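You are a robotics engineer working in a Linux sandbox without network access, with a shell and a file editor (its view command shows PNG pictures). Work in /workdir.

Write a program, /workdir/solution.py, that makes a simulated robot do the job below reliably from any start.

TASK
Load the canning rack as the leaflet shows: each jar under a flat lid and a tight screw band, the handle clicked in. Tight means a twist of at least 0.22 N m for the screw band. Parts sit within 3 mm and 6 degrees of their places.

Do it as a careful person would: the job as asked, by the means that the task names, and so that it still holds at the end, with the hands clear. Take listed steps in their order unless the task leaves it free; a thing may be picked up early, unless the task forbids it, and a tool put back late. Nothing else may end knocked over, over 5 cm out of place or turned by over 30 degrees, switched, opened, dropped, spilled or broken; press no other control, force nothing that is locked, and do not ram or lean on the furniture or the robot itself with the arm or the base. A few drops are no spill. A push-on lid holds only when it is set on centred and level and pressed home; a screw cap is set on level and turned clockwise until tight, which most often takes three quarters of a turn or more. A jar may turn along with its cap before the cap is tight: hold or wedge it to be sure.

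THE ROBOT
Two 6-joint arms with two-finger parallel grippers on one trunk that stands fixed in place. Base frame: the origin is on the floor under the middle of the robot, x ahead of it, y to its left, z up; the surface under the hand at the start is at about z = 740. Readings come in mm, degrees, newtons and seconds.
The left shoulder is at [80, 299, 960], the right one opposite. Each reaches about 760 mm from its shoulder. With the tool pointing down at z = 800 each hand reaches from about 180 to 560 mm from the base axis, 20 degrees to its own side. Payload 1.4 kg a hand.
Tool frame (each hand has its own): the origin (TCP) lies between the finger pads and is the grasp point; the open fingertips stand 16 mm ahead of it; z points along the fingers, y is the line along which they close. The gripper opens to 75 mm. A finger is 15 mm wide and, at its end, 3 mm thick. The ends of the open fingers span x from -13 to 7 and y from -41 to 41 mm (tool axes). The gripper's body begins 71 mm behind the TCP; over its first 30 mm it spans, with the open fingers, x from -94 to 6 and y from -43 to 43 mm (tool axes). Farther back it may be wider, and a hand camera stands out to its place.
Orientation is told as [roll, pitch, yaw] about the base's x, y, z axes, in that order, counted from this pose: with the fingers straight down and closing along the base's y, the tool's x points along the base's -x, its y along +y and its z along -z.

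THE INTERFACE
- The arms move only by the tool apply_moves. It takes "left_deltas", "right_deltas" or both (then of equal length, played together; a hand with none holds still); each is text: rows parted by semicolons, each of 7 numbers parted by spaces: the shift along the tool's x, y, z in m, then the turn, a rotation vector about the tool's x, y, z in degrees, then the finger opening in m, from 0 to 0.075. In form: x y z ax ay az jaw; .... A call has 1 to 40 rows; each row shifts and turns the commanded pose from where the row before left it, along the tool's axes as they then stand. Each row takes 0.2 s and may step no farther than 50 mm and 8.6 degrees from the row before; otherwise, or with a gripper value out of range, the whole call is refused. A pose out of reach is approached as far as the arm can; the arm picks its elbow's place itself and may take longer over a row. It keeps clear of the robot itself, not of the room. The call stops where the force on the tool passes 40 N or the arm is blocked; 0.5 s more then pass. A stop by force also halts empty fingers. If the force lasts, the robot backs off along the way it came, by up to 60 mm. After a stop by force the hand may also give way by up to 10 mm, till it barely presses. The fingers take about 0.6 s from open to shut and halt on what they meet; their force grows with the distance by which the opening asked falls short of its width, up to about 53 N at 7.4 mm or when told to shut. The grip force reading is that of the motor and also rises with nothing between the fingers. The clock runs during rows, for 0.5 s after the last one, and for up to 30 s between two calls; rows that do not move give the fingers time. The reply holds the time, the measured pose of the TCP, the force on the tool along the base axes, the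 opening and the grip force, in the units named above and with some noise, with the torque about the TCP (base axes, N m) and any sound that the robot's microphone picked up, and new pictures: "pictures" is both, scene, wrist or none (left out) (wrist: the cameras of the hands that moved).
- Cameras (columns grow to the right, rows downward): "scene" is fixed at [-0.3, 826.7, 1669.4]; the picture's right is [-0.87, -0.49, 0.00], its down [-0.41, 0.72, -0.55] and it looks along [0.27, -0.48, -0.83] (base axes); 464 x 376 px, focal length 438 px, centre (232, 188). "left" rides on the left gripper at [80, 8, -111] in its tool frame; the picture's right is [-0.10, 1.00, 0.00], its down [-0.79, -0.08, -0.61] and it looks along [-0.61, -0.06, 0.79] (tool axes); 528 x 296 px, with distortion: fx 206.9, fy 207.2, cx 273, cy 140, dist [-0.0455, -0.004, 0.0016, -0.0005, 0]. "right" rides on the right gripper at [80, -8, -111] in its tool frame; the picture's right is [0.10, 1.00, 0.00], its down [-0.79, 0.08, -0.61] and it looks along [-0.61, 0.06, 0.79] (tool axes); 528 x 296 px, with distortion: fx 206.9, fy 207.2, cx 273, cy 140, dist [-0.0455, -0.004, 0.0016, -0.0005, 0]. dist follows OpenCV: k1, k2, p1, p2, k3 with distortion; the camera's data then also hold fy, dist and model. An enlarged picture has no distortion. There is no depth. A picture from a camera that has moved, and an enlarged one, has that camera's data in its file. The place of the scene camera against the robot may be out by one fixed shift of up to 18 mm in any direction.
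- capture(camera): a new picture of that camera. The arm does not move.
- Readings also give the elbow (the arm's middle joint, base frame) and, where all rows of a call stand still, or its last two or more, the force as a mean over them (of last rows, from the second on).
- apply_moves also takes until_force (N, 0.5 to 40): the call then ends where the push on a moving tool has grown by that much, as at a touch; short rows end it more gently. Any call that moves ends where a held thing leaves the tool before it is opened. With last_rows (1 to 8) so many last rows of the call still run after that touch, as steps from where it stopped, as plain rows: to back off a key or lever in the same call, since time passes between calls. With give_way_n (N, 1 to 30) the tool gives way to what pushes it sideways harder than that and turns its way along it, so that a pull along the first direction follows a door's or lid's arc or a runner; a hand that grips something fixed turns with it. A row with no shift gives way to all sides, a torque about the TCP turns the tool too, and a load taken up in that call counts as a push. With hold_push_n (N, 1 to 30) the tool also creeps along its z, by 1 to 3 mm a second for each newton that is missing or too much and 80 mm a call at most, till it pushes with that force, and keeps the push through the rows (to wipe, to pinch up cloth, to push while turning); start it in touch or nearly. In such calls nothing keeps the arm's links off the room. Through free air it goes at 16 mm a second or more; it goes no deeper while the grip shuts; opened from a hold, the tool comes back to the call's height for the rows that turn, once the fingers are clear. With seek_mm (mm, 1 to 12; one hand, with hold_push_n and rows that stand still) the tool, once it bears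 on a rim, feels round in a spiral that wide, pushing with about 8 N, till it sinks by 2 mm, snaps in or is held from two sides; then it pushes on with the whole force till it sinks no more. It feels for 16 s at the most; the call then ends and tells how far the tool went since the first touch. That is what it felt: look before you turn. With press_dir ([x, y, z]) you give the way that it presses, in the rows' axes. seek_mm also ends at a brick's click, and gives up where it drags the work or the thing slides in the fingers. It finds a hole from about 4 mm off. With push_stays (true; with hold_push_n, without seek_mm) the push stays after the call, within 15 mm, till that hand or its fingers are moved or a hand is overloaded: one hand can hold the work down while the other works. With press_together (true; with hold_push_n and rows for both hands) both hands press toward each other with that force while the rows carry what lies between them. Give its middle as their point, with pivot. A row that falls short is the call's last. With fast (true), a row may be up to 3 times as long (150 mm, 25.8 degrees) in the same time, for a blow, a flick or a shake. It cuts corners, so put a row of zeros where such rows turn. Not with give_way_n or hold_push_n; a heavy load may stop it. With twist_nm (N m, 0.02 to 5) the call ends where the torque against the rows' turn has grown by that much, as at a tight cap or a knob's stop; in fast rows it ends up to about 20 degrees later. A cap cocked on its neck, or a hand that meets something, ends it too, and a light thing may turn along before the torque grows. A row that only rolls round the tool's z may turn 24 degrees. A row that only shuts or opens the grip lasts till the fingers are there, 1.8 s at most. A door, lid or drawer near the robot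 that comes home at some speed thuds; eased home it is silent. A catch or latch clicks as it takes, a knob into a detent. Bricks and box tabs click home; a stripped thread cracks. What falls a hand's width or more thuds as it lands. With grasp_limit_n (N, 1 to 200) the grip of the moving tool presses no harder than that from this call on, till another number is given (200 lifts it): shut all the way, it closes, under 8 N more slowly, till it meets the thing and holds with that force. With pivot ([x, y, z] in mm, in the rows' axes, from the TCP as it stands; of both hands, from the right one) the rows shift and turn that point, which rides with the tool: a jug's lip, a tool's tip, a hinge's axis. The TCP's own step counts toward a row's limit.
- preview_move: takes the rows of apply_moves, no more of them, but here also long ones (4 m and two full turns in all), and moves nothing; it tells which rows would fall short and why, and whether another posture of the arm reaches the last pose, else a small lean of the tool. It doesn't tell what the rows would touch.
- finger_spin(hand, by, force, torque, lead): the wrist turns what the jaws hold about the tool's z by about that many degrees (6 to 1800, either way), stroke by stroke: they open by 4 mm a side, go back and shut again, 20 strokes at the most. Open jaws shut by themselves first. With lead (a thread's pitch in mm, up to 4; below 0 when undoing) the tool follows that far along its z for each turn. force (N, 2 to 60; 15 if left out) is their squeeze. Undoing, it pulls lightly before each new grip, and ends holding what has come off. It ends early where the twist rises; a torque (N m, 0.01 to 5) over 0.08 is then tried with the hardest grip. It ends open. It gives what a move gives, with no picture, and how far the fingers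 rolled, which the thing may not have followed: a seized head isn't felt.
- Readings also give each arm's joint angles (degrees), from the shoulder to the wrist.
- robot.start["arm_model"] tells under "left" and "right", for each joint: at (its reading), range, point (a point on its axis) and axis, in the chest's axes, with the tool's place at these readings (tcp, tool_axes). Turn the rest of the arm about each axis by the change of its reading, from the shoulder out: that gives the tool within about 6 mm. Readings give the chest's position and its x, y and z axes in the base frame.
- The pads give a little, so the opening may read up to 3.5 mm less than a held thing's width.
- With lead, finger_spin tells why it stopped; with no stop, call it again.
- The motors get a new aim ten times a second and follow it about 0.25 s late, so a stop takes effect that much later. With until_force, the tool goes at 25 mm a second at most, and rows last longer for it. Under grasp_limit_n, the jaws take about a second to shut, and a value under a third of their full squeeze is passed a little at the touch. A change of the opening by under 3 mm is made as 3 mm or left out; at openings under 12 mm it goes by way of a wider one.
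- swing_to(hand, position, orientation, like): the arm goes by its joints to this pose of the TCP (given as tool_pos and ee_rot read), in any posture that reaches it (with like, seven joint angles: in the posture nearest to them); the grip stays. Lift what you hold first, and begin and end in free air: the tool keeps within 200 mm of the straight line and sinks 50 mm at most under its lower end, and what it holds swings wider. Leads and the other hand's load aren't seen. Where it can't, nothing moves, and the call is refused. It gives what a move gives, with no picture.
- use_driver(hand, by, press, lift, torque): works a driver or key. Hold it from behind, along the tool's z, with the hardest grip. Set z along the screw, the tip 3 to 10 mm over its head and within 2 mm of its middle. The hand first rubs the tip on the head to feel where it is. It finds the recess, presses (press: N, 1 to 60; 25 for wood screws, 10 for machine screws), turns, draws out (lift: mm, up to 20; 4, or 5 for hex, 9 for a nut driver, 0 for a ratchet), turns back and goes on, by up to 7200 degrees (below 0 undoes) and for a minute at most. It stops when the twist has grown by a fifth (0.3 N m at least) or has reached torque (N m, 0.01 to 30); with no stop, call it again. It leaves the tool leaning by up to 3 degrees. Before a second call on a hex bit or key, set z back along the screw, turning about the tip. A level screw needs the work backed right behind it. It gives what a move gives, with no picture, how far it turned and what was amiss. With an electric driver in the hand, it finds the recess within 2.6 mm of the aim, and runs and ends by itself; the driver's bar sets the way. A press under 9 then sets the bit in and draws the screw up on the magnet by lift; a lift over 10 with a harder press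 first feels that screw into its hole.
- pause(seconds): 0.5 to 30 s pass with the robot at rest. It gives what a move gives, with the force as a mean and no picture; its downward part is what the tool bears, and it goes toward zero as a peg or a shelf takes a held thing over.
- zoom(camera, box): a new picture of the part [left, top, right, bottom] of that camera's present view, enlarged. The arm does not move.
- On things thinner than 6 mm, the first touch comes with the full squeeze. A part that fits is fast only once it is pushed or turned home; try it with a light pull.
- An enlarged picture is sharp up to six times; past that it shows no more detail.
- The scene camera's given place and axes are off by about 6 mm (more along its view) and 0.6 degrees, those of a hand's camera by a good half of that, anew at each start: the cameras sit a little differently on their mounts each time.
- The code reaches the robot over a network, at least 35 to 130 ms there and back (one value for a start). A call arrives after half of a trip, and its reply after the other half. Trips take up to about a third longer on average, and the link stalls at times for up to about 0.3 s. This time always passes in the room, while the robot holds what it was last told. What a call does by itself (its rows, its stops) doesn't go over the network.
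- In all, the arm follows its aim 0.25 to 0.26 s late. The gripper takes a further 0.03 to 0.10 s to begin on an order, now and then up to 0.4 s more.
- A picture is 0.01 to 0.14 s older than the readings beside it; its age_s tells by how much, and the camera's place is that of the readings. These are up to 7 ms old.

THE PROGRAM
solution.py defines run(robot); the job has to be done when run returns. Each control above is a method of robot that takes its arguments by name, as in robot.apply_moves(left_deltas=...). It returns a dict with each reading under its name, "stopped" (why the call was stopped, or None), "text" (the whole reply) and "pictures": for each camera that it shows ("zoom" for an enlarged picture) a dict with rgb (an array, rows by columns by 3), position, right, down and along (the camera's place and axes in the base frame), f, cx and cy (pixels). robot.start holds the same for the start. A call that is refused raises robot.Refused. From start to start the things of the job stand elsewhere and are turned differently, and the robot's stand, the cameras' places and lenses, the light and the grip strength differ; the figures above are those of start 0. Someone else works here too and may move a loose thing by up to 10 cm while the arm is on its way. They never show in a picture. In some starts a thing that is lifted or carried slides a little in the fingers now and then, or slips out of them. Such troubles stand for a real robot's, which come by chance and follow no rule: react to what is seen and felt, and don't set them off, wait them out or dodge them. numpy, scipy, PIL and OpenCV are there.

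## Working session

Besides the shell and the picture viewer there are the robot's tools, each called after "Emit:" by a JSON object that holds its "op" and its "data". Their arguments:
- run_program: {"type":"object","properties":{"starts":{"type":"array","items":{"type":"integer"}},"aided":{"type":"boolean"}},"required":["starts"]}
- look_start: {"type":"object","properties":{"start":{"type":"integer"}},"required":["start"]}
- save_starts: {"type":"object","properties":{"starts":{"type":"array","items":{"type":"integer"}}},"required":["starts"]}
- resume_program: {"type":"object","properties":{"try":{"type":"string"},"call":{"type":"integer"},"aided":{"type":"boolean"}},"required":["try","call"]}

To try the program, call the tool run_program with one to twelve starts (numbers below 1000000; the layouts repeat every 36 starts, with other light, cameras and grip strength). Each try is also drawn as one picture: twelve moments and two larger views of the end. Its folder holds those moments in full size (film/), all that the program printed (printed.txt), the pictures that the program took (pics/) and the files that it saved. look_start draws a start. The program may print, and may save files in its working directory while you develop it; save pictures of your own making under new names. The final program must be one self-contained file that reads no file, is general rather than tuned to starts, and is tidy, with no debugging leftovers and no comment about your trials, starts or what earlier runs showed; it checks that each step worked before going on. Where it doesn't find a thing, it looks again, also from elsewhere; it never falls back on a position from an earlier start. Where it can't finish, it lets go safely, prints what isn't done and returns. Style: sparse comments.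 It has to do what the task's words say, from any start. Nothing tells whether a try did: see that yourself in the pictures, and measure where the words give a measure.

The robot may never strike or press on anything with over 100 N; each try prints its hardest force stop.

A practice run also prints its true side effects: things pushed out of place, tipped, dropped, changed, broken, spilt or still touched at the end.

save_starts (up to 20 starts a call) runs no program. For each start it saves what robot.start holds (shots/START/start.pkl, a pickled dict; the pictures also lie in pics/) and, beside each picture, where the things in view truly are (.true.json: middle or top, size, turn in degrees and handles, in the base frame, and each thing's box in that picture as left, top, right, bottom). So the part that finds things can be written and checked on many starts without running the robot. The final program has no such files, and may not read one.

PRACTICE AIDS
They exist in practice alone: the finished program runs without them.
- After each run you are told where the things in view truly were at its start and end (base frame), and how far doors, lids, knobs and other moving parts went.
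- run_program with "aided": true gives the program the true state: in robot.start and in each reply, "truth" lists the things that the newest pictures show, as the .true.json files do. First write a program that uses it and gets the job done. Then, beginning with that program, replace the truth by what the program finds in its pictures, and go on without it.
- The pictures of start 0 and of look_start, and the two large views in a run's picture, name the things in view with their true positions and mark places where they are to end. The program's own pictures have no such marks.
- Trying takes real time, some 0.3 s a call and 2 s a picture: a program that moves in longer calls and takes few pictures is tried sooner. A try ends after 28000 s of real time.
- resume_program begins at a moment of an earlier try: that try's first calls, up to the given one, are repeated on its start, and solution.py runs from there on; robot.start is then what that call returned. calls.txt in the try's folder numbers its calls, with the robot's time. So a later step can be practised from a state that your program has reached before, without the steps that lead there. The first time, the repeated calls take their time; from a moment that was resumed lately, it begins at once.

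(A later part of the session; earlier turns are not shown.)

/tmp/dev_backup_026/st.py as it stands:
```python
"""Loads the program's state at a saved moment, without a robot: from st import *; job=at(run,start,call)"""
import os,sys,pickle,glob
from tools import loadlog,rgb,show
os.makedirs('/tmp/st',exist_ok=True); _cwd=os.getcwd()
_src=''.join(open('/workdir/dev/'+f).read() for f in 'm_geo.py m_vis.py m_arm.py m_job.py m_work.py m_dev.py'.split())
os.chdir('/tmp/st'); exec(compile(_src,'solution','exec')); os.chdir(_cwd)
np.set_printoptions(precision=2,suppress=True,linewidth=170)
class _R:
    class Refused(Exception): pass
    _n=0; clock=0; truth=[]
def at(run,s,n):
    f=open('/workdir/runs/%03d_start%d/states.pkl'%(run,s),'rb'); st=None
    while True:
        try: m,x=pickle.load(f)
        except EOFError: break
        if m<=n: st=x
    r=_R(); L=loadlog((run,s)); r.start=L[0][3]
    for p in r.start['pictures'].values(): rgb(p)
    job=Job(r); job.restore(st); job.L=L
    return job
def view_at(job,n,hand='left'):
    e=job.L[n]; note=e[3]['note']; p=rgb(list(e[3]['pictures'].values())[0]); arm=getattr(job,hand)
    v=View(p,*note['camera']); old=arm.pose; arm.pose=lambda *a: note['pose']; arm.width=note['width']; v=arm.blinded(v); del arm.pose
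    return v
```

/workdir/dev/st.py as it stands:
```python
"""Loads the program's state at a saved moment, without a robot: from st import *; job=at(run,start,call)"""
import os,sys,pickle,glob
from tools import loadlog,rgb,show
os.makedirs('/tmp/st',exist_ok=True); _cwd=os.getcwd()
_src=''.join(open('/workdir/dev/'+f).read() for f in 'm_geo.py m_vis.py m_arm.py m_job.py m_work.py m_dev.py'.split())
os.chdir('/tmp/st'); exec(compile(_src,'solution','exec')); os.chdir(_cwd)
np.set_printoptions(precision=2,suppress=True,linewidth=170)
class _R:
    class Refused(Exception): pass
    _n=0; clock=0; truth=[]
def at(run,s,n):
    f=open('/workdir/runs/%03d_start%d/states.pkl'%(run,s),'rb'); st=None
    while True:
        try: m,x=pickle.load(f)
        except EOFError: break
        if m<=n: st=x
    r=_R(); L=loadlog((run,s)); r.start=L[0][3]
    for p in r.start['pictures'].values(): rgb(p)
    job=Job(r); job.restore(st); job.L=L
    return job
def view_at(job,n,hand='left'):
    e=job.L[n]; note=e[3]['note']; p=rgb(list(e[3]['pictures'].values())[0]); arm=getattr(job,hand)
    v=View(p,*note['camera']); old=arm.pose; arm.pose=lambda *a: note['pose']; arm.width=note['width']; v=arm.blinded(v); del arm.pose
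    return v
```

```bash
cd /workdir/dev; cat m_job.py; sed -n 1,70p m_geo.py
```

```text
# ---------------------------------------------------------------- knowing the table

RADIUS = {"jar": 28.0, "lid": 24.5, "band": 27.5, "handle": 14.0, "lying": 46.0, "post": 12.0}
HEIGHT = {"jar": 74.0, "lid": 5.0, "band": 14.0, "handle": 160.0}
LEVEL = {"jar": BOARD + 74, "lid": BOARD + 22, "band": BOARD + 11}
GRIP_DEPTH = {"jar": 30.0, "lid": 6.5, "band": 9.5, "handle": 27.0}
GRIP_WIDTH = {"jar": (51, 61), "lid": (44.5, 50), "band": (50.5, 56.5), "handle": (22, 30)}
OPENING = {"jar": 75.0, "lid": 63.0, "band": 68.0, "handle": 75.0}
SOCKET_TOP, RING_TOP, JAR_TOP, LID_TOP, BAND_TOP, BAND_SET = PLATE + np.array([24, 31, 74, 76.2, 79.0, 84.5])
# What a ring holds; a lid is ASKEW till it has been seen to lie level
EMPTY, JAR, ASKEW, LID, BAND, TIGHT = range(6)
PHASE = (0, 1, 1, 2, 2, 3)
HOOK_LEANS = (11.0, -11.0)
TWIST, THREAD_PITCH = 0.52, 4.8
TILTS = (-10, -5, 0, 5, 10, 15, 20, 25, 30, 34, 38, 41, 44, 46)
# Hand, distance and bearing from the arm's base, height, tilt, turn of the hand
JAR_VIEWS = [("left", 290, 25, 990, 0, 0), ("left", 430, 20, 990, 12, 0), ("left", 420, 48, 990, 15, 0),
             ("left", 270, 58, 990, 0, 0), ("left", 380, 72, 990, 10, 0), ("left", 480, 35, 980, 25, 0),
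             ("left", 220, 35, 990, -8, 0), ("left", 400, 5, 1000, 15, 30)]
LID_VIEWS = [("left", 330, -40, 960, 0, 0), ("left", 450, -42, 940, 12, 0), ("left", 400, -60, 950, 8, 0),
             ("left", 470, -26, 940, 18, 0), ("left", 250, -55, 960, -5, 0), ("left", 520, -45, 920, 22, 0)]
RIGHT_VIEWS = [("right", 330, 25, 960, 0, 0), ("right", 450, 15, 940, 15, 0), ("right", 450, 35, 940, 15, 0),
               ("right", 430, 52, 940, 20, 0), ("right", 400, 50, 960, 0, 70), ("right", 400, 50, 960, 10, -30)]
FAR_VIEWS = [("right", 530, 15, 900, 22, 0), ("right", 530, 33, 900, 22, 0), ("right", 400, 5, 930, 5, 0)]
PARKED = {"left": ("left", 260, 45, 1010, 0, 0), "right": ("right", 250, -30, 1010, 0, 0)}


@dataclass(eq=False)
class Thing:
    kind: str
    place: np.ndarray
    merit: float = 1.0
    axis: np.ndarray = field(default_factory=lambda: UP)

    @property
    def lean(self):
        return lean_of(self.axis)


def grip_point(kind, tilt):
    """Where the middle of a thing's top lies in the tool's axes when it is held well."""
    down = np.array([np.sin(np.radians(tilt)), 0, np.cos(np.radians(tilt))])
    return np.array([np.clip(tilt / 20, -0.5, 1) * 3.5 - 0.5, 0, 15.5]) - GRIP_DEPTH[kind] * down


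def solid(kind):
    if kind == "handle":
        return np.concatenate([circle(14), circle(14, -37)] + [circle(4, z, 90) for z in np.linspace(-60, -HEIGHT[kind], 6)])
    return np.r_[circle(RADIUS[kind]), circle(RADIUS[kind], -HEIGHT[kind])]


class Table:
    """What stands where, and how the arms get about without touching it."""

    def __init__(self, robot):
        self.left, self.right = Arm(robot, "left"), Arm(robot, "right")
        self.rack, self.plate = None, PLATE
        self.things, self.spots, self.misses, self.awkward = [], [], [], []
        self.levels = {kind: [z] for kind, z in LEVEL.items()}
        self.stage = [EMPTY] * 6
        self.working = self.right

    def ring(self, k, z):
        return at_height(self.rack, z + self.plate - PLATE) + polar(RING_RADIUS, self.rack[2] + 60 * k)

    def socket(self):
        return at_height(self.rack, SOCKET_TOP + self.plate - PLATE)

    def loose(self, kind):
        return [t for t in self.things if t.kind == kind]

    def obstacles(self, skip=None):
        rows = [(*t.place[:2], RADIUS[t.kind], t.place[2] + 28 * (t.kind == "lying")) for t in self.things]
        rows += [(*self.ring(k, 0)[:2], 29, JAR_TOP + 5) for k in range(6) if self.stage[k] > EMPTY]
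        rows = [r for r in rows if skip is None or flat(r[:2] - skip[:2]) > 15]
        return np.array(rows + [(0, 0, 0, 0) if self.rack is None else (*self.rack[:2], 125, RING_TOP)])

    def gap(self, arm, poses, obstacles, opening, carried=True):
        """The least distance between the hand, in any of these poses, and what stands about."""
        fingers, body = arm.shape(opening)
        local = np.r_[body, arm.held if carried else arm.held[:0], fingers]
        points = np.concatenate([arm.wrist(poses), [p + local @ axes.T for p, axes in poses]], 1)
        apart = np.maximum(flat(points[..., None, :2] - obstacles[:, :2]) - obstacles[:, 2], points[..., None, 2] - obstacles[:, 3])
        return min(apart.min(), points[:, :-len(fingers), 2].min() - BOARD)

    def travel(self, arm, p, axes, wait=0):
        """Moves through free air, as low and direct as what stands about allows."""
        if self.working is not arm:
            self.park(self.working)
            self.working = arm
        start, end, obstacles = arm.pose(), (arm.drawn_in(p, axes), axes), self.obstacles()

        def room(poses):
            return np.array([self.gap(arm, poses, obstacles, arm.jaw), arm.stand_gap(poses)])

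        wanted = np.minimum([25, 15], room([start, end])) - [1, 3]
        local = np.concatenate([*arm.shape(arm.jaw), arm.held])
        over_jars = JAR_TOP + 32 - min((local @ a.T)[:, 2].min() for _, a in (start, end))
        ways = [(0, 999), (35, 999), (70, 999), (35, 340), (110, 999), (110, 340), (170, 340)]
        paths = []
        for lift, lane in [(-999, 999)] * bool(flat(end[0] - start[0]) < 50) + ways:
            z = min(over_jars + lift, 1030)
            raised = [(arm.drawn_in(at_height(q, max(q[2], z)), a, lane), a) for q, a in (start, end)]
            corners = [start] + [c for c, e in zip(raised, (start, end)) if np.linalg.norm(c[0] - e[0]) > 8] + [end]
            path = [pose for a, b in zip(corners, corners[1:]) for pose in [a] * (a is not start) + arm.line(a, b, 40)]
            gaps = room([pose for a, b in zip(corners, corners[1:]) for pose in arm.line(a, b, 10)])
            lack = np.maximum(wanted - gaps, 0) + 3 * np.maximum(np.minimum(wanted, 6) - gaps, 0)
            paths.append((lack.sum() + 20 * (not all(arm.reaches(*q, 0) for q in path)), path))
            if paths[-1][0] == 0:
                break
        self.log("travel", len(paths), min(option[0] for option in paths), wanted)  #D
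        arm.follow(min(paths, key=lambda option: option[0])[1], wait)
        arm.anchor()

    def go(self, viewpoint, wait=1):
        hand, distance, turn, z, tilt, yaw = viewpoint
        arm = getattr(self, hand)
        self.travel(arm, at_height(arm.base, z) + polar(distance, turn), tool(turn + yaw, tilt), wait)
        return arm

    def park(self, arm):
        self.working = arm
        self.go(PARKED[arm.hand])

    def standing(self):
        """The jars on the board and in the rack, which hide what is behind them."""
        tops = [t.place for t in self.loose("jar")] + [self.ring(k, JAR_TOP + 3) for k in range(6) if self.stage[k] > EMPTY]
        return [top + solid("jar") for top in tops]

    def allowed(self, p):
        """On the table and within reach, but neither on the rack nor on the leaflet behind it."""
        dx, dy = p[:2] - self.rack[:2]
        near = min(self.left.distance(p), self.right.distance(p)) < 730
        return near and p[0] > 170 and np.hypot(dx, dy) > 130 and not (dx > 130 and -130 < dy < 170)

    def note(self, kind, merit, place):
        merit -= 0.15 * sum(t.kind == kind and flat(t.place - place) < 20 for t in self.misses)
        same = [t for t in self.loose(kind) if flat(t.place - place) < 1.4 * RADIUS[kind] + 5]
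        if merit > max([t.merit for t in same], default=0.1):
            self.things = [t for t in self.things if t not in same] + [Thing(kind, place, merit)]

    def scan(self, view, kinds):
        for kind in kinds:
            clear = view if kind in ("jar", "handle") else view.without(*self.standing())
            if kind == "handle":
                found = find_knob(clear, self.allowed)
            elif kind == "lying":
                found = find_lying(clear, self.allowed)
            else:
                found = [fit for z in self.levels[kind] for fit in find_round(clear, kind, z, self.allowed)]
            for fit in found:
                self.note(kind, *fit[:2])
        self.log("scan", [(t.kind, t.place, t.merit) for t in self.things if t.kind in kinds])  #D

    def search(self, viewpoints, kinds, enough, enlarged=False):
        for viewpoint in viewpoints:
            if enough():
                break
            arm = self.go(viewpoint)
            for box in ([70, 0, 290, 135], [240, 0, 460, 135], [170, 90, 380, 215]) if enlarged else (None,):
                self.scan(arm.blinded(View(arm.picture(box), *arm.camera())), kinds)

    def forget(self, *kinds):
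        self.things = [t for t in self.things if t.kind not in kinds]

    def aim_at(self, arm, target, yaw, tilt, distance, lowest):
        """Brings the camera to where the target shows in the free half of its picture."""
        def pose(turn, further, extra):
            axes = tool(arm.heading(target) + yaw + turn, tilt + extra)
            p = target - axes @ (arm.mount + (distance + further) * np.array([-0.3, 0, 0.954]))
            return at_height(p, max(p[2], lowest)), axes

        poses = itertools.starmap(pose, itertools.product((0, -30, 30, -60), (0, 60), sorted(range(-15, 45, 3), key=abs)))
        at_worst = pose(0, 60, 42 * (arm.distance(target) > 400))
        self.travel(arm, *next((q for q in poses if arm.reaches(*q) and arm.sees(*q, target)), at_worst), 2)

    def rack_view(self, arm, radius=135):
        return arm.look(at_height(self.rack, PLATE) + circle(radius))

    def calibrate_left(self):
        arm, sightings, fingers = self.left, [], False
        arm.model = arm.PRIOR.copy()
        for distance, turn, tilt in ((300, -8, 0), (400, -8, 10), (300, 20, 0), (300, -35, 0), (230, -8, 0), (450, -8, 20)):
            self.go(("left", distance, turn, 1000, tilt, 0), 2)
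            fingers = fingers or arm.find_fingers()
            view = arm.look()
            found = match_rack(view, arm.base + polar(distance + 90, turn), 260, np.arange(0, 60, 3))
            if found and fingers:
                sightings.append(arm.sighting(view, *found))
                self.rack, _ = arm.calibrate(sightings, found[0], False)
                break
        else:
            raise Failed("the rack is not to be seen")
        plans = [(70, 0, 300), (35, 15, 260), (0, 25, 240), (-70, 0, 300), (0, 0, 230), (-40, 10, 280), (0, -8, 300), (50, 5, 320)]
        for count, (yaw, tilt, distance) in enumerate(plans):
            if count >= 5 and len(sightings) >= 6:
                break
            self.aim_at(arm, at_height(self.rack, PLATE), yaw, tilt, distance, 885 if abs(yaw) < 30 else 935)
            view = self.rack_view(arm, 160 if count == 0 else 135)
            found = match_rack(view, self.rack, 190, self.rack[2] + np.array([-6, -3, 0, 3, 6]))
            if found:
                sightings.append(arm.sighting(view, *found))
                self.rack, misfit = arm.calibrate(sightings, self.rack, False)
                self.log("cal", len(found[1]), self.rack, misfit)  #D
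                if misfit > 2.5:
                    raise Failed("the rack has moved while the arm was measured by it")
        if len(sightings) < 4:
            raise Failed("the rack shows too seldom to measure the arm by it")

    def calibrate_right(self):
        arm, sightings, views, fingers = self.right, [], [], False
        arm.model = arm.PRIOR.copy()
        for viewpoint in RIGHT_VIEWS:
            self.go(viewpoint, 2)
            fingers = fingers or arm.find_fingers()
            views.append((arm.look(), arm.state()))
            view = self.rack_view(arm, 145 if sightings else 175)
            found = match_rack(view, self.rack, 210, self.rack[2] + np.array([-6, -3, 0, 3, 6]))
            if found:
                sightings.append(arm.sighting(view, *found))
                arm.calibrate(sightings, self.rack, True)
        before = self.rack
        self.find_rack()
        if flat(self.rack - before) > 8:
            raise Failed("the rack has moved while the arm was measured by it")
        for view, state in views[:4]:
            self.scan(view.placed(*arm.camera(state)), ("lid", "band"))

    def track(self, view, within=14, turn=3.0, least=4):
        """Follows the rack by its holes; three of them do to tell that it has stayed."""
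        rack, plate, count = track_rack(view, self.rack, within, turn)
        self.log("track", count, rack - self.rack, plate)  #D
        if count >= least:
            self.rack, self.plate = rack, plate
        return count >= least or (count >= 3 and flat(rack - self.rack) < 4)

    def find_rack(self):
        """Looks for the rack again, where it was and round about."""
        arm = self.left
        for yaw, tilt, distance in ((0, -12, 290), (40, 0, 300), (-40, 0, 300), (0, 15, 330), (0, -12, 350)):
            self.aim_at(arm, at_height(self.rack, PLATE), yaw, tilt, distance, 900 if len(arm.held) == 0 else 950)
            if self.track(self.rack_view(arm, 150).without(*self.standing()), 20, 6.0, 5) or self.track(arm.look(), 120, 28.0, 7):
                return
        raise Failed("the rack is not to be seen")

    def stance(self, arm, kind, place, tilts, opening=None, across=None, top=None, margin=3.0, lean=0.0):
        """Cost, yaw and tilt of the best way for the hand to be round a thing at this place, also when it leans."""
        obstacles, best = self.obstacles(place), None
        for tilt, turn in itertools.product(tilts, (0, 15, -15, 30, -30, 45, -45, 60, -60, 75, -75, 90, -90)):
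            yaw, held = arm.heading(place) + turn, grip_point(kind, tilt) if top is None else top
            cost = abs(tilt - 10) + 0.15 * abs(turn) + (0 if across is None else 150 * abs(polar(1, yaw + 90) @ across))
            cost += 30 * sum(flat(place - p) < 15 and abs(yaw - y) < 20 and abs(tilt - t) < 8 for p, y, t in self.awkward)
            if best is not None and cost >= best[0]:
                continue
            poses = [(place - tool(yaw, t) @ held, tool(yaw, t)) for t in {tilt, tilt - lean}]
            raised = [(p + 20 * UP, axes) for p, axes in poses]
            if all(arm.reaches(*pose, margin) for pose in poses) and all(arm.reaches(*pose, margin - 3) for pose in raised):
                gap = self.gap(arm, poses + raised, obstacles, opening or OPENING[kind], False)
                # a nearly straight elbow makes the hand's height hard to set
                cost += 4 * max(0, 10 - gap) + 0.6 * max(0, 65 - min(arm.joints(*pose)[2] for pose in poses))
                if gap > 0 and (best is None or cost < best[0]):
                    best = cost, yaw, tilt
        return best

    def placing(self, kind, target, tilt, top=None, margins=(3.0, 0.0, -3.0)):
        """The yaw, and the lean for hooking a band, with which a thing held at this tilt can be set into the rack."""
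        for margin, lean in itertools.product(margins, HOOK_LEANS if kind == "band" else (0.0,)):
            plan = self.stance(self.left, kind, target, [tilt], 64, top=top, margin=margin, lean=lean)
            if plan:
                return plan[1], lean

    def free_spots(self, near, needed=42):
        """Level places where things have stood, and between them, with the roomiest and nearest first."""
        pairs = itertools.combinations_with_replacement(self.spots, 2)
        places = [at_height((a + b) / 2, BOARD) for a, b in pairs if flat(a - b) < 220]
        obstacles = self.obstacles()
        room = [(flat(p[:2] - obstacles[:, :2]) - obstacles[:, 2]).min() for p in places]
        order = np.argsort([self.left.distance(p) - 6 * min(r, needed + 13) + 1000 * (flat(p - near) > 330) for p, r in zip(places, room)])
        return [places[i] for i in order if room[i] > needed]


import copy
import itertools
from dataclasses import dataclass, field

import cv2
import numpy as np
from scipy import ndimage
from scipy.optimize import least_squares
from scipy.spatial.transform import Rotation

TABLE, BOARD = 740.0, 750.0
PLATE = TABLE + 7.0
SIDE = {"left": 1, "right": -1}
DOWN = np.diag([-1.0, 1.0, -1.0])
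UP = np.array([0.0, 0.0, 1.0])
WRIST_TO_TOOL = np.array([44.0, 0.0, 166.33])
Q_LOW = np.array([-148.0, -88, 2, -88, 2, -118])
Q_HIGH = np.array([173.0, 118, 175, 88, 178, 118])


# ---------------------------------------------------------------- geometry

def rx(deg):
    c, s = np.cos(np.radians(deg)), np.sin(np.radians(deg))
    return np.array([[1, 0, 0], [0, c, -s], [0, s, c]])


def ry(deg):
    c, s = np.cos(np.radians(deg)), np.sin(np.radians(deg))
    return np.array([[c, 0, s], [0, 1, 0], [-s, 0, c]])


def rz(deg):
    c, s = np.cos(np.radians(deg)), np.sin(np.radians(deg))
    return np.array([[c, -s, 0], [s, c, 0], [0, 0, 1]])


def rot(vector):
    return cv2.Rodrigues(np.radians(np.asarray(vector, float)))[0]


def rotvec(matrix):
    return Rotation.from_matrix(matrix).as_rotvec(degrees=True)


def polar(radius, deg, z=0.0):
    return np.array([radius * np.cos(np.radians(deg)), radius * np.sin(np.radians(deg)), z])


def bearing(v):
    return float(np.degrees(np.arctan2(v[1], v[0])))


def wrap(deg, period=360.0):
    return (deg + period / 2) % period - period / 2


def flat(v):
    return np.hypot(np.asarray(v)[..., 0], np.asarray(v)[..., 1])


def lean_of(axis):
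    return float(np.degrees(np.arccos(np.clip(axis[2], -1, 1))))


def levelling(axis):
    """The least turn that sets an axis upright."""
    return rot(np.cross(axis, UP) * lean_of(axis) / (flat(axis) + 1e-9))
```

```bash
cd /workdir/dev; cat mz.py; cat pf.py; ls -d /workdir/*/ | head -30; ls /workdir/tries | tail -30; ls /workdir/tries/041_start126 | head; sed -n '/^def identify/,/^def /p' m_vis.py; sed -n '/^def measure(/,/^def /p' m_vis.py;  sed -n '/^def fit_round(/,/^def /p' m_vis.py; nproc
```

```text
from st import *
import json
def V(run,n):
    f=glob.glob(f'/workdir/runs/{run}/pics/{n:03d}_*.png')[0]; p=json.load(open(f[:-4]+'.json')); p['rgb']=cv2.imread(f)[...,::-1].copy()
    return View(p,np.array(p['position']),np.array([p[k] for k in('right','down','along')]).T)
def fit(run,n,kind,px,dist):
    v=V(run,n); d=v.axes@np.r_[(np.array(px)-v.centre)/v.focal,1]; d/=np.linalg.norm(d); best=None
    for s in dist:
        r=measure(v,kind,v.p+s*d,8,8.0)
        if best is None or r[2]>best[2]: best=r
    ax=best[1][:,2]; print(run,n,kind,best[0],'lean %.1f toward %.0f'%(lean_of(ax),bearing(ax)),'share %.2f'%best[2],'cam',v.p,'along',v.axes[:,2], 'in cam',(best[0]-v.p)@v.axes,ax@v.axes)
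k=1/0.6
B=(140,146,152); 
for n,kind,px,d in ((435,'lid',(154,68),(170,185,200)),(435,'band',(161,152),B),(439,'band',(163,105),B),(442,'lid',(157,62),(170,185,200)),(453,'band',(163,105),B),(527,'lid',(158,63),(170,185,200)),(527,'band',(165,150),B),(536,'band',(163,100),B),(539,'band',(172,138),B)):
    fit('041_start98',n,kind,np.array(px)*k,d)
for n,kind,px,d in ((466,'lid',(150,62),(170,185,200)),(466,'band',(168,153),B),(474,'band',(162,105),B),(477,'lid',(157,50),(170,185,200)),(477,'band',(162,155),B),(487,'band',(162,100),B),(493,'band',(180,112),(150,165,180)),(506,'band',(137,85),B),(610,'lid',(150,66),(170,185,200)),(617,'band',(162,100),B),(623,'band',(163,108),(150,165,180))):
    fit('041_start126',n,kind,np.array(px)*k,d)
import sys,glob,os,cv2,numpy as np,json
d='/workdir/runs/'+sys.argv[1]; cols=int(sys.argv[2]); sc=float(sys.argv[3]); a,b=map(int,sys.argv[4].split('-'))
T={int(l.split()[0]):l.split()[1] for l in open(d+'/calls.txt') if l[0].isdigit()}
fs=sorted((int(os.path.basename(f).split('_')[0]),f) for f in glob.glob(d+'/pics/*.png'))
ims=[]
for n,f in fs:
    if a<=n<=b:
        im=cv2.imread(f); c=np.zeros((296,528,3),np.uint8); s=min(528/im.shape[1],296/im.shape[0]); im=cv2.resize(im,None,fx=s,fy=s); c[:im.shape[0],:im.shape[1]]=im[:296,:528]
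        c=cv2.resize(c,None,fx=sc,fy=sc,interpolation=cv2.INTER_AREA); cv2.putText(c,str(n),(4,16),0,.55,(255,255,0),2); ims.append(c)
while len(ims)%cols: ims.append(0*ims[0])
cv2.imwrite(sys.argv[5] if len(sys.argv)>5 else 'sheet.png',np.vstack([np.hstack(ims[i:i+cols]) for i in range(0,len(ims),cols)])); print(len(ims))
/workdir/__pycache__/
/workdir/dev/
/workdir/pics/
/workdir/runs/
/workdir/shots/
/workdir/start0/
def identify(view, kind, guess, within, depth, axis=UP):
    """Top and axis of a jar, lid or band near the guess, or None."""
    centre, axes, share = measure(view, kind, guess, within, depth, levelling(axis).T)
    needed = np.interp(flat(centre - guess), (6, 16), (0.5, 0.68)) if coloured_like(view, kind, centre, axes) else 0.85
    LOG.write(f"   identify {kind} {fmt(centre)} {fmt(centre - guess)} share {share:.2f}/{needed} lean {fmt(rotvec(axes))}\n")  #D
    # turned edge on, a circle fits any straight edge
    facing = lean_of(axes[:, 2]) < 10 or (view.p - centre) @ axes[:, 2] > 0.2 * np.linalg.norm(view.p - centre)
    return (centre, axes[:, 2]) if facing and share > needed and np.linalg.norm(centre - guess) < within + 12 else None


def find_round(view, kind, z, allowed):
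def measure(view, kind, guess, within=12, depth=6.0, axes=np.eye(3)):
    """The best fit of a jar's, lid's or band's top near the guess: middle, axes and the share of edges seen."""
    best = guess, axes, 0.0
    leans = [np.zeros(3)] + [polar(16, a) for a in range(0, 360, 60)] * (kind != "jar")
    for lean, drop in itertools.product(leans, [0] + [5, -5, 10] * (within > 5)):
        plane = rot(lean) @ axes
        score, grid = ring_map(view, kind, guess - drop * UP, within, plane)
        for start in grid[peaks(score, 5, max(0.7 * score.max(), 0.2))][:2]:
            fit = fit_round(view, kind, start, depth, 0.01 if kind == "jar" else 8.0, plane)
            best = max(best, fit, key=lambda f: f[2])
        if best[2] > 0.8:
            break
    return best


def coloured_like(view, kind, centre, axes):
def fit_round(view, kind, centre, depth, lean, axes=np.eye(3)):
    ring = circle(1.0, 0, 3)
    facing = ring @ polar(1, bearing((view.p - centre) @ axes))
    parts = [(ring[(facing >= low) & (facing <= high)], r, z) for r, z, low, high in OUTLINE[kind]]
    edges = np.concatenate([u * r + z * UP for u, r, z in parts]), np.concatenate([np.cross(UP, u) for u, _, _ in parts])
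    return fit_edges(view, edges, centre, axes, [20, 20, depth, lean, lean], TONE_WEIGHTS[kind])


def ring_tones(view, centre, axes, *radii, rank=50):
2ls: cannot access '/workdir/tries': No such file or directory
ls: cannot access '/workdir/tries/041_start126': No such file or directory
```

```bash
cd /workdir/dev; cat m_arm.py
```

```text
# ---------------------------------------------------------------- the arms

class Failed(Exception):
    """A step did not work."""


FINGER_EDGE = np.array([[-26.7, 37.5, -11], [-6.4, 37.5, 15], [5, 37.5, 15.5], [6, 40, 15], [6, 42.7, 0], [6, 44.8, -12]])
# Outer points of a finger, y counted from its pad; and of the gripper's body and wrist
FINGER = np.array([[6, 3, 15.5], [-6, 3, 15.5], [6, 5, 0], [-18, 4, 0], [6, 9, -16], [-33, 6, -18],
                   [6, 16, -36], [-50, 10, -38], [6, 22, -58], [-25, 22, -58], [-70, 14, -60]])
BODY = np.array([[x, y, -71] for x in (6, -27, -60, -94) for y in (-45, -15, 15, 45)]
                + [[x, y, -130] for x in (-9, -79) for y in (-35, 35)])
STAND_CORNER = np.array([176.0, 470.0, 858.0])


class Arm:
    """One arm: a model of where it truly is, and moves that allow for its soft, sticky joints."""

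    STIFFNESS = np.radians([80.0, 80, 80, 10, 10, 10])
    # degrees by which a joint trails its command: unloaded, and per N m as it sinks and as it lifts
    FRICTION = np.array([[0.3, 0.25, 0.3, 0.6, 0.5, 0.45], [0, 0.075, 0.09, 0.3, 0.3, 0], [0, 0.135, 0.15, 0.35, 0.3, 0]])
    BREAKAWAY = np.array([0.15, 0.4, 0.3, 0.05, 0.22, 0.2])
    PLAY = np.array([0.25, 0.8, 0.8, 0.07, 0.05, 0.05])
    # joint offsets, flex, play, shift of the tool, turn of the camera, shift and lean of the whole
    PRIOR = np.r_[np.zeros(6), -0.04, -0.05, -0.05, -0.58, -0.66, -0.2, -0.125, 0, 0, 0, -0.02, -0.05, np.zeros(11)]
    SPREAD = np.r_[1, 1.5, 1.5, 3, 3, 3, 0.01, 0.04, 0.04, 0.2, 0.2, 0.01, 0.035, 0.01, 0.01, 0.02, 0.02, 0.03,
                   1, 1, 1, 0.35, 0.35, 0.35, 20, 20, 20, 0.5, 0.7]

    def __init__(self, robot, hand):
        self.robot, self.hand, self.side = robot, hand, SIDE[hand]
        self.base = np.array([60.0, 300.0 * self.side, 960.0])
        self.model = self.PRIOR.copy()
        self.load, self.held, self.snapped = 0.0, np.zeros((0, 3)), False
        self.take(robot.start)
        self.command, self.jaw = self.read, min(self.width, 75.0)
        picture = robot.start["pictures"][hand]
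        self.mount = self.read[1].T @ (np.array(picture["position"]) - self.read[0])
        self.mount_axes = self.read[1].T @ np.array([picture[k] for k in ("right", "down", "along")]).T
        self.lens = View(picture, self.mount, self.mount_axes)

    def take(self, reply):
        self.reply = reply
        angles = Rotation.from_euler("xyz", reply[self.hand + "_ee_rot"], degrees=True)
        self.read = np.array(reply[self.hand + "_tool_pos"], float), angles.as_matrix() @ DOWN
        self.q, self.width = inverse(self.side, *self.read), reply[self.hand + "_grip_width"]
        self.snapped |= any(sound in reply.get("text", "") for sound in ("snap", "click"))

    def lead(self):
        return inverse(self.side, *self.command) - self.q

    def state(self):
        """The joints' readings and the motors' torques."""
        return self.q, weight_torques(self.side, self.q) + self.STIFFNESS * self.lead()

    def slack(self, torques, model):
        """By how much the joints truly stand off their readings."""
        return model[:6] + model[6:12] * torques + model[12:18] * np.tanh(torques / self.PLAY)

    def pose(self, state=None, model=None):
        q, torques = state or self.state()
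        m = self.model if model is None else model
        p, axes = forward(self.side, q + self.slack(torques, m))
        lean = rx(m[27]) @ ry(m[28])
        return self.base + m[24:27] + lean @ (p + axes @ m[18:21] - self.base), lean @ axes

    def point(self, offset):
        p, axes = self.pose()
        return p + axes @ offset

    def camera(self, state=None, model=None):
        m = self.model if model is None else model
        p, axes = self.pose(state, m)
        # the mount is known against the fingertips, so the camera's own turn goes about them
        turn, tips = rot(m[21:24]), np.array([0, 0, 12.0])
        return p + axes @ (tips + turn @ (self.mount - tips)), axes @ turn @ self.mount_axes

    def joints(self, p, axes):
        """The true joint angles that give the tool this pose."""
        m = self.model
        lean = (rx(m[27]) @ ry(m[28])).T
        return inverse(self.side, self.base + lean @ (p - axes @ m[18:21] - self.base - m[24:27]), lean @ axes)

    def reaches(self, p, axes, margin=3.0):
        """Whether the joints allow a pose, and the hand keeps clear of the robot there."""
        q = self.joints(p, axes) - self.model[:6]
        within = (q > Q_LOW + margin).all() and (q < Q_HIGH - margin).all() and 35 + 2.5 * margin < q[2] < 153 - 2.5 * margin
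        nearest = 172 + margin + np.clip(185 * axes[:, 2] @ polar(1, self.heading(p)), -25, 100)
        return bool(within and self.distance(p) > nearest and (p[0] > 350 or self.stand_gap([forward(self.side, q)]) > margin))

    def stand_gap(self, poses):
        """The least distance between the hand, in any of these poses, and the robot's stand."""
        local = np.concatenate(self.shape(68.0))
        points = np.array([p + local @ axes.T for p, axes in poses])
        return (points * [1, self.side, 1] - STAND_CORNER).max(-1).min()

    def sees(self, p, axes, target):
        """Whether the camera has a clear view past the robot's stand."""
        edge = target - [28, 0, 0]
        sight = p + axes @ self.mount - edge
        crossing = edge + sight * (STAND_CORNER[2] - edge[2]) / sight[2]
        return (crossing * [1, self.side, 1] - STAND_CORNER)[:2].max() > -8

    def heading(self, p):
        return bearing(p - self.base)

    def distance(self, p):
        return float(flat(p[:2] - self.base[:2]))

    def drawn_in(self, p, axes, limit=1000.0):
        """The position, moved toward or away from the arm's base till it is in reach."""
        radius, heading = min(self.distance(p), limit), self.heading(p)
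        radii = sorted(radius + np.arange(-300, 150, 5.0), key=lambda r: abs(r - radius))
        places = (at_height(self.base, p[2]) + polar(r, heading) for r in radii if r > 100)
        return next((place for place in places if self.reaches(place, axes)), p)

    def shape(self, opening):
        """Points on the fingers, and on the body and camera, in the tool's axes."""
        finger = FINGER + [0, opening / 2, 0]
        camera = self.mount + np.array(list(itertools.product((-21, 0, 21), (-21, 21), (-25, 0)))) @ self.mount_axes.T
        return np.r_[finger, finger * [1, -1, 1]], np.r_[BODY, camera]

    def wrist(self, poses):
        """For each pose, points under the wrist's motor, which stands out away from the arm's base."""
        hubs = np.array([p - axes @ WRIST_TO_TOOL for p, axes in poses])
        aside = np.cross(UP, hubs - self.base) / flat(hubs - self.base)[:, None]
        ahead = np.cross([axes[:, 2] for _, axes in poses], aside)
        ahead /= np.linalg.norm(ahead, axis=1, keepdims=True)
        return np.stack([hubs + a * ahead + b * aside - 45 * UP for a in (20, 50, 80) for b in (-22, 0, 22)], 1)

    def picture(self, box=None):
        if box is None:
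            return self.robot.capture(camera=self.hand)["pictures"][self.hand]
        return self.robot.zoom(camera=self.hand, box=[int(v) for v in box])["pictures"]["zoom"]

    def look(self, *clouds):
        """A view without the hand's own parts; enlarged round some points if there are any."""
        box = None
        if clouds:
            pixels = self.lens.placed(*self.camera()).project(np.concatenate(clouds))
            size = np.array(self.lens.rgb.shape[1::-1])
            low, high = np.clip(pixels.min(0), 0, size - 30), np.clip(pixels.max(0), 30, size)
            box = [*low, *np.maximum(high, low + 30)]
        return self.blinded(View(self.picture(box), *self.camera()))

    def blinded(self, view):
        p, axes = self.pose()
        pad = np.array([[6, -1, 17], [-8, -1, 17], [-72, -1, -62], [6, -1, -20]])
        finger = np.r_[pad, FINGER + [0.5, 1.5, 0.5]] + [0, self.width / 2, 0]
        parts = [finger[finger[:, 2] > -17], finger[finger[:, 2] < -15]]
        parts += [part * [1, -1, 1] for part in parts] + [np.r_[BODY, [[6, 66, -55], [6, -66, -55]]]]
        return view.without(*(p + part @ axes.T for part in parts))

    def find_fingers(self):
        """Measures where the camera sits against the open fingers."""
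        view = View(self.picture([175, 85, 375, 175]), self.mount, self.mount_axes)
        points, tangents = along_line(FINGER_EDGE, 6)
        edges = np.r_[points, points * [1, -1, 1]], np.r_[tangents, tangents * [-1, 1, -1]]
        shifts = lattice(1.2, 12, 12, 12)
        shift = shifts[contrast(view, edges, shifts, np.eye(3), [-1, 0, 0], 0.6).argmax()]
        shift, _, share = fit_edges(view, edges, shift, np.eye(3), [5, 5, 5, 0.01, 0.01], (1, 0, 0))
        if share > 0.7:
            self.mount = self.mount - shift
        return share > 0.7

    def sighting(self, view, rack, ids, pixels):
        """Holes seen, weighted so that no view counts for more than the arm's model can be trusted."""
        holes = rack_holes(rack)[ids]
        nudged = [view.placed(view.p + v[:3], rot(v[3:]) @ view.axes).project(holes) - view.project(holes)
                  for v in np.diag([0.4, 0.4, 0.4, 0.08, 0.08, 0.08])]
        slopes = np.reshape(nudged, (6, -1))
        noise = 0.25 + 0.15 * view.scale(holes.mean(0))
        weights = np.linalg.inv(np.linalg.cholesky(slopes.T @ slopes + noise ** 2 * np.eye(2 * len(ids))))
        return view, self.state(), ids, pixels, weights

    def calibrate(self, sightings, rack, rack_known):
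        """Fits the model, and the rack's pose unless it is known, to holes seen from several postures."""
        q = inverse(self.side, self.base + [330, 0, -100], DOWN)
        nominal = q, weight_torques(self.side, q)

        def misfit(x):
            model = self.PRIOR + x[:-3] * self.SPREAD
            holes = rack_holes(rack + x[-3:])
            out = [weights @ (view.placed(*self.camera(state, model)).project(holes[ids]) - pixels).ravel()
                   for view, state, ids, pixels, weights in sightings]
            anchor = x[-3:] / 0.3 if rack_known else (self.pose(nominal, model)[0] - forward(self.side, q)[0]) / 6
            return np.r_[np.concatenate(out), x[:-3], anchor]

        fit = least_squares(misfit, np.r_[(self.model - self.PRIOR) / self.SPREAD, 0, 0, 0], method="lm")
        self.model = self.PRIOR + fit.x[:-3] * self.SPREAD
        return rack + fit.x[-3:], np.sqrt(np.mean(fit.fun ** 2))

    def send(self, aims, wait=3):
        """Plays joint aims as rows of tool steps, then stands still for some rows."""
        p, axes = self.command
        rows = []
        for aim in aims:
            goal, goal_axes = forward(self.side, np.clip(aim, Q_LOW + 0.3, Q_HIGH - 0.3))
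            turn = rotvec(axes.T @ goal_axes)
            n = int(max(np.linalg.norm(goal - p) / 49, np.linalg.norm(turn) / 8.5)) + 1
            shift = (goal - p) / n
            for _ in range(n):
                p = p + shift
                rows.append((np.r_[axes.T @ shift / 1000, turn / n], p, axes @ rot(turn / n)))
                axes = rows[-1][2]
        rows += [(np.zeros(6), p, axes)] * wait
        for k in range(0, len(rows), 40):
            part = rows[k:k + 40]
            text = ";".join(" ".join(f"{v:.6f}" for v in (*r[0], self.jaw / 1000)) for r in part)
            reply = self.robot.apply_moves(**{self.hand + "_deltas": text}, pictures="none")
            self.take(reply)
            self.command = part[-1][1:]
            if reply["stopped"] or "out of reach" in reply["text"]:
                self.resync()
                if reply["stopped"] or k + 40 < len(rows):
                    raise Failed(f"the {self.hand} arm stopped: {reply['stopped'] or 'out of reach'}")

    def anchor(self):
        """Sets the commanded pose outright, as rows near the arm's limits can shift it unannounced."""
        p, axes = self.command
        angles = Rotation.from_matrix(axes @ DOWN).as_euler("xyz", degrees=True)
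        try:
            self.take(self.robot.swing_to(hand=self.hand, position=p.tolist(), orientation=angles.tolist(),
                                          like=self.reply[self.hand + "_joint angles"]))
        except self.robot.Refused:
            pass

    def resync(self):
        """Commands the pose that the arm has, after a move that was cut short."""
        self.command = forward(self.side, self.q + self.sag(self.q))
        self.anchor()

    def sag(self, q, force=(0, 0, 0), moment=(0, 0, 0)):
        return wrench_torques(self.side, q, self.load * UP + force, moment) / self.STIFFNESS

    def push(self, force):
        """A downward push, cut to what the arm can give without taking itself to be blocked."""
        give = forward(self.side, self.q + wrench_torques(self.side, self.q, -UP) / self.STIFFNESS)[0] - self.read[0]
        return -min(force, 68 / np.linalg.norm(give)) * UP

    def drag(self, q, way):
        weight = weight_torques(self.side, q)
        return way * (self.FRICTION[0] + np.abs(weight) * np.where(way * weight > 0, self.FRICTION[2], self.FRICTION[1]))

    def follow(self, poses, wait=3, force=(0, 0, 0), moment=(0, 0, 0)):
        """Goes through true poses while pushing and twisting as told."""
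        last = self.q + self.slack(self.state()[1], self.model)
        way, aims = np.clip((self.lead() - self.sag(self.q)) / self.drag(self.q, 1), -1, 1), []
        for p, axes in poses:
            true = self.joints(p, axes)
            q = true - self.model[:6]
            way = np.clip(way + (true - last) / 0.15, -1, 1)
            lead = self.drag(q, way) + self.sag(q, force, moment)
            aims.append(true - self.slack(weight_torques(self.side, q) + self.STIFFNESS * lead, self.model) + lead)
            last = true
        self.send(aims, wait)

    def line(self, start, end, step=30.0, turn=7.0):
        """Poses from start to end, on a way that curves round the arm's base."""
        ends = []
        for p, axes in (start, end):
            angles = Rotation.from_matrix(rz(-self.heading(p)) @ axes @ DOWN).as_euler("ZYX", degrees=True)
            ends.append(np.r_[self.distance(p), self.heading(p), p[2], angles])
        change = ends[1] - ends[0]
        n = int(max(np.linalg.norm(end[0] - start[0]) / step, np.linalg.norm(change[3:] + [change[1], 0, 0]) / turn)) + 1
        return [(at_height(self.base, z) + polar(r, heading), rz(heading + yaw) @ ry(pitch) @ rx(roll) @ DOWN)
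                for r, heading, z, yaw, pitch, roll in np.linspace(*ends, n + 1)[1:]]

    def move(self, p, axes=None, step=30.0, wait=3, force=(0, 0, 0)):
        here = self.pose()
        self.follow(self.line(here, (p, here[1] if axes is None else axes), step), wait, force)

    def rise(self, height, step=15.0, wait=0):
        p, axes = self.pose()
        self.move(self.drawn_in(p + height * UP, axes), step=step, wait=wait)

    def slopes(self, offset):
        """How far a point that rides with the tool goes for a degree of each joint."""
        origins, axes = chain(self.side, self.q)[:2]
        return np.radians(np.cross(axes, self.read[0] + self.read[1] @ offset - origins)).T

    def trim(self, target, offset, within, level, tries=5):
        """Nudges a riding point to the target with short pulses, which beat the joints' sticking."""
        extra = np.zeros((2, 6))
        for count in range(tries + 1):
            slopes, step, error = self.slopes(offset), np.zeros(6), target - self.point(offset)
            step[[1, 3, 4]] = np.clip(np.linalg.solve(slopes[:, [1, 3, 4]], error), -2.5, 2.5)
            sizes = np.abs(step) * np.linalg.norm(slopes, axis=0)
            if flat(sizes[3:5]) < within and sizes[1] < level or count == tries:
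                return count < tries
            step[sizes < [0, level, 0, 0.55 * within, 0.55 * within, 0]] = 0
            way, start, sag = np.sign(step), self.q, self.sag(self.q)
            sense = (way > 0).astype(int), np.arange(6)
            pulse = self.drag(start, way) + way * (self.BREAKAWAY + extra[sense]) + step / [1, 1, 1, 0.72, 0.65, 1]
            self.send([start + sag + pulse] * 2 + [start + sag + 0.8 * step], 0)
            extra[sense] = np.clip(extra[sense] + 0.6 * way * (step - self.q + start), -0.4, 0.8)

    def settle(self, target, offset, axes, within=1.0, level=2.5, step=12.0):
        """Takes a point that rides with the tool to the target, as closely as asked."""
        for _ in range(2):
            self.move(target - axes @ offset, axes, step, 2)
            if np.linalg.norm(target - self.point(offset)) < 8:
                break
        return self.trim(target, offset, within, level)

    def arc(self, offset):
        """The way of a riding point, for each millimetre of height, when the shoulder alone turns."""
        slope = self.slopes(offset)[:, 1]
        return slope / slope[2]

    def lower(self, offset, z, press):
        """Sinks by the shoulder alone, so that the other joints stay stuck where they were trimmed."""
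        step = np.zeros(6)
        step[1] = max(self.point(offset)[2] - z, 1.0) / -self.slopes(offset)[2, 1]
        start = self.q + self.drag(self.q, np.sign(step))
        self.send([start + t * step + self.sag(self.q, -t * press * UP) for t in (0.4, 0.7, 1.0)], 1)

    def land(self, target, offset, axes, height, within, press):
        """Sets a riding point down on the target from some height; gives how far off it has come to rest."""
        self.move(target + height * UP - axes @ offset, axes, 15.0, 2)
        self.trim(target + height * self.arc(offset), offset, within, 0.45 * height, 6)
        self.lower(offset, target[2] - 1, press)
        return self.point(offset) - target

    def wiggle(self, swing, press):
        """Stirs with the wrist while pressing down."""
        start = self.q + self.sag(self.q, -press * UP) + [0, 1, 0, 0, 0, 0]
        self.send([start + swing * np.array([0, 0, 0, a, b, 0]) for a, b in ((1, 0), (0, 1), (-1, 0), (0, -1), (0, 0))], 0)

    def grip(self, opening):
        self.jaw = opening
        self.send([], 1)
```

```bash
cd /workdir/dev; ls /workdir/runs | tail -45 | tr '\n' ' '; echo; python3 mz.py; python3 pf.py 041_start126 4 0.75 460-560 /tmp/s126.png; awk '$1>=464 && $1<=510' /workdir/runs/041_start126/calls.txt | cut -c1-150
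```

```text
035_start69 035_start70 035_start71 035_start75 035_start88 035_start89 035_start90 037_start69 038_start105 038_start106 038_start107 038_start137 038_start37 038_start43 038_start45 038_start46 038_start50 038_start57 038_start64 038_start67 039_start36 039_start41 039_start44 039_start47 039_start49 039_start51 039_start55 039_start56 039_start58 039_start59 039_start73 039_start86 040_start73 041_start109 041_start110 041_start124 041_start126 041_start60 041_start61 041_start63 041_start68 041_start76 041_start78 041_start84 041_start98 
041_start98 435 lid [558.2   83.96 834.73] lean 5.0 toward 172 share 1.00 cam [435.2 149.7 948.4] along [ 0.85 -0.41 -0.32] in cam [-10.83 -62.65 168.33] [ 0.05  0.92 -0.4 ]
041_start98 435 band [554.8   90.21 896.33] lean 4.2 toward 177 share 0.91 cam [435.2 149.7 948.4] along [ 0.85 -0.41 -0.32] in cam [ -2.08  -6.64 143.2 ] [ 0.05  0.92 -0.38]
041_start98 439 band [554.95  83.73 846.65] lean 5.6 toward -41 share 0.89 cam [448.  139.3 924.2] along [ 0.77 -0.39 -0.5 ] in cam [ -2.12  -6.67 143.15] [ 0.04  0.91 -0.42]
041_start98 442 lid [556.51  87.89 834.85] lean 2.0 toward -139 share 1.00 cam [438.2 146.2 957.2] along [ 0.84 -0.41 -0.34] in cam [ -6.06 -69.37 165.88] [ 0.05  0.93 -0.36]
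041_start98 453 band [548.1   87.92 842.52] lean 5.5 toward 170 share 0.95 cam [432.6 147.7 901.9] along [ 0.83 -0.42 -0.37] in cam [ -2.13  -6.69 142.79] [ 0.03  0.89 -0.45]
041_start98 527 lid [561.   175.81 832.03] lean 4.4 toward -177 share 0.98 cam [439.8 215.1 962.7] along [ 0.88 -0.27 -0.39] in cam [ -7.35 -69.45 168.62] [ 0.04  0.89 -0.46]
041_start98 527 band [561.95 175.91 899.22] lean 4.6 toward -179 share 0.85 cam [439.8 215.1 962.7] along [ 0.88 -0.27 -0.39] in cam [ -2.13  -7.59 142.93] [ 0.04  0.88 -0.46]
041_start98 536 band [543.21 175.24 838.74] lean 13.1 toward 175 share 0.98 cam [424.3 215.7 906.3] along [ 0.86 -0.28 -0.43] in cam [ -2.22  -7.45 142.42] [ 0.01  0.79 -0.61]
041_start98 539 band [549.32 192.99 882.24] lean 2.2 toward -161 share 0.91 cam [506.6  91.4 973.5] along [ 0.29  0.75 -0.6 ] in cam [ -2.29  -7.52 142.88] [ 0.    0.79 -0.62]
041_start126 466 lid [622.   250.67 833.39] lean 3.8 toward -170 share 1.00 cam [481.4 278.5 939.7] along [ 0.95 -0.14 -0.27] in cam [-13.48 -63.24 166.33] [ 0.06  0.94 -0.33]
041_start126 466 band [618.56 258.64 893.85] lean 3.1 toward -167 share 0.85 cam [481.4 278.5 939.7] along [ 0.95 -0.14 -0.27] in cam [ -1.05  -7.07 145.81] [ 0.06  0.95 -0.32]
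041_start126 474 band [621.18 251.43 846.21] lean 8.8 toward -14 share 0.90 cam [497.  270.7 919.3] along [ 0.88 -0.13 -0.46] in cam [ -1.01  -6.95 145.22] [ 0.06  0.95 -0.32]
041_start126 477 lid [619.12 254.81 834.12] lean 1.3 toward -39 share 0.98 cam [484.  273.3 948.1] along [ 0.96 -0.14 -0.25] in cam [ -5.43 -75.42 160.85] [ 0.07  0.97 -0.24]
041_start126 477 band [621.63 252.94 904.19] lean 4.2 toward -174 share 0.86 cam [484.  273.3 948.1] along [ 0.96 -0.14 -0.25] in cam [ -1.08  -7.07 145.71] [ 0.06  0.94 -0.32]
041_start126 487 band [615.29 251.18 841.63] lean 3.4 toward -171 share 0.92 cam [479.1 272.4 888.2] along [ 0.95 -0.14 -0.27] in cam [ -1.08  -7.   145.32] [ 0.06  0.94 -0.33]
041_start126 493 band [613.3  251.85 839.41] lean 12.7 toward 176 share 0.98 cam [527.6 135.4 912.6] along [ 0.56  0.8  -0.22] in cam [ -4.82 -39.35 157.13] [ 0.22  0.92 -0.33]
041_start126 506 band [608.02 234.21 835.55] lean 3.7 toward -156 share 0.52 cam [530.7 134.  877.9] along [ 0.56  0.8  -0.22] in cam [ -6.68 -12.7  132.7 ] [ 0.06  0.96 -0.28]
041_start126 610 lid [625.39 249.7  831.6 ] lean 3.6 toward -169 share 1.00 cam [485.5 279.  943.1] along [ 0.95 -0.14 -0.27] in cam [-14.79 -68.69 167.12] [ 0.06  0.95 -0.32]
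041_start126 617 band [618.82 249.17 837.57] lean 4.4 toward -168 share 0.92 cam [481.5 269.4 885.1] along [ 0.95 -0.14 -0.28] in cam [ -1.01  -7.04 146.55] [ 0.07  0.94 -0.35]
041_start126 623 band [620.76 250.96 837.37] lean 2.7 toward -179 share 0.96 cam [528.  135.  914.2] along [ 0.56  0.8  -0.23] in cam [-10.44 -41.07 161.73] [ 0.07  0.97 -0.25]
20
464 640.3 s swing_to
465 640.5 s zoom
466 644.2 s apply_moves
467 645.2 s swing_to
468 645.3 s zoom
469 646.9 s apply_moves
470 648.5 s apply_moves
471 650.2 s apply_moves
472 651.1 s swing_to
473 651.2 s zoom
474 653.3 s apply_moves
475 656.6 s apply_moves
476 657.5 s swing_to
477 657.6 s zoom
478 659.3 s apply_moves
479 660.2 s swing_to
480 660.3 s zoom
481 664.3 s apply_moves
482 665.1 s swing_to
483 665.3 s zoom
484 667.0 s apply_moves
485 668.7 s apply_moves
486 670.3 s apply_moves
487 671.1 s swing_to
488 671.3 s zoom
489 673.5 s apply_moves
490 676.7 s apply_moves
491 677.5 s swing_to
492 677.7 s zoom
493 679.4 s apply_moves
494 680.3 s swing_to
495 680.4 s zoom
496 684.2 s apply_moves
497 685.0 s swing_to
498 685.2 s zoom
499 686.8 s apply_moves
500 688.8 s apply_moves
501 690.4 s apply_moves
502 691.2 s swing_to
503 691.4 s zoom
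504 693.7 s apply_moves
505 694.6 s swing_to
506 696.1 s apply_moves
507 700.8 s apply_moves
508 701.9 s apply_moves
509 703.3 s apply_moves
510 708.4 s apply_moves
```

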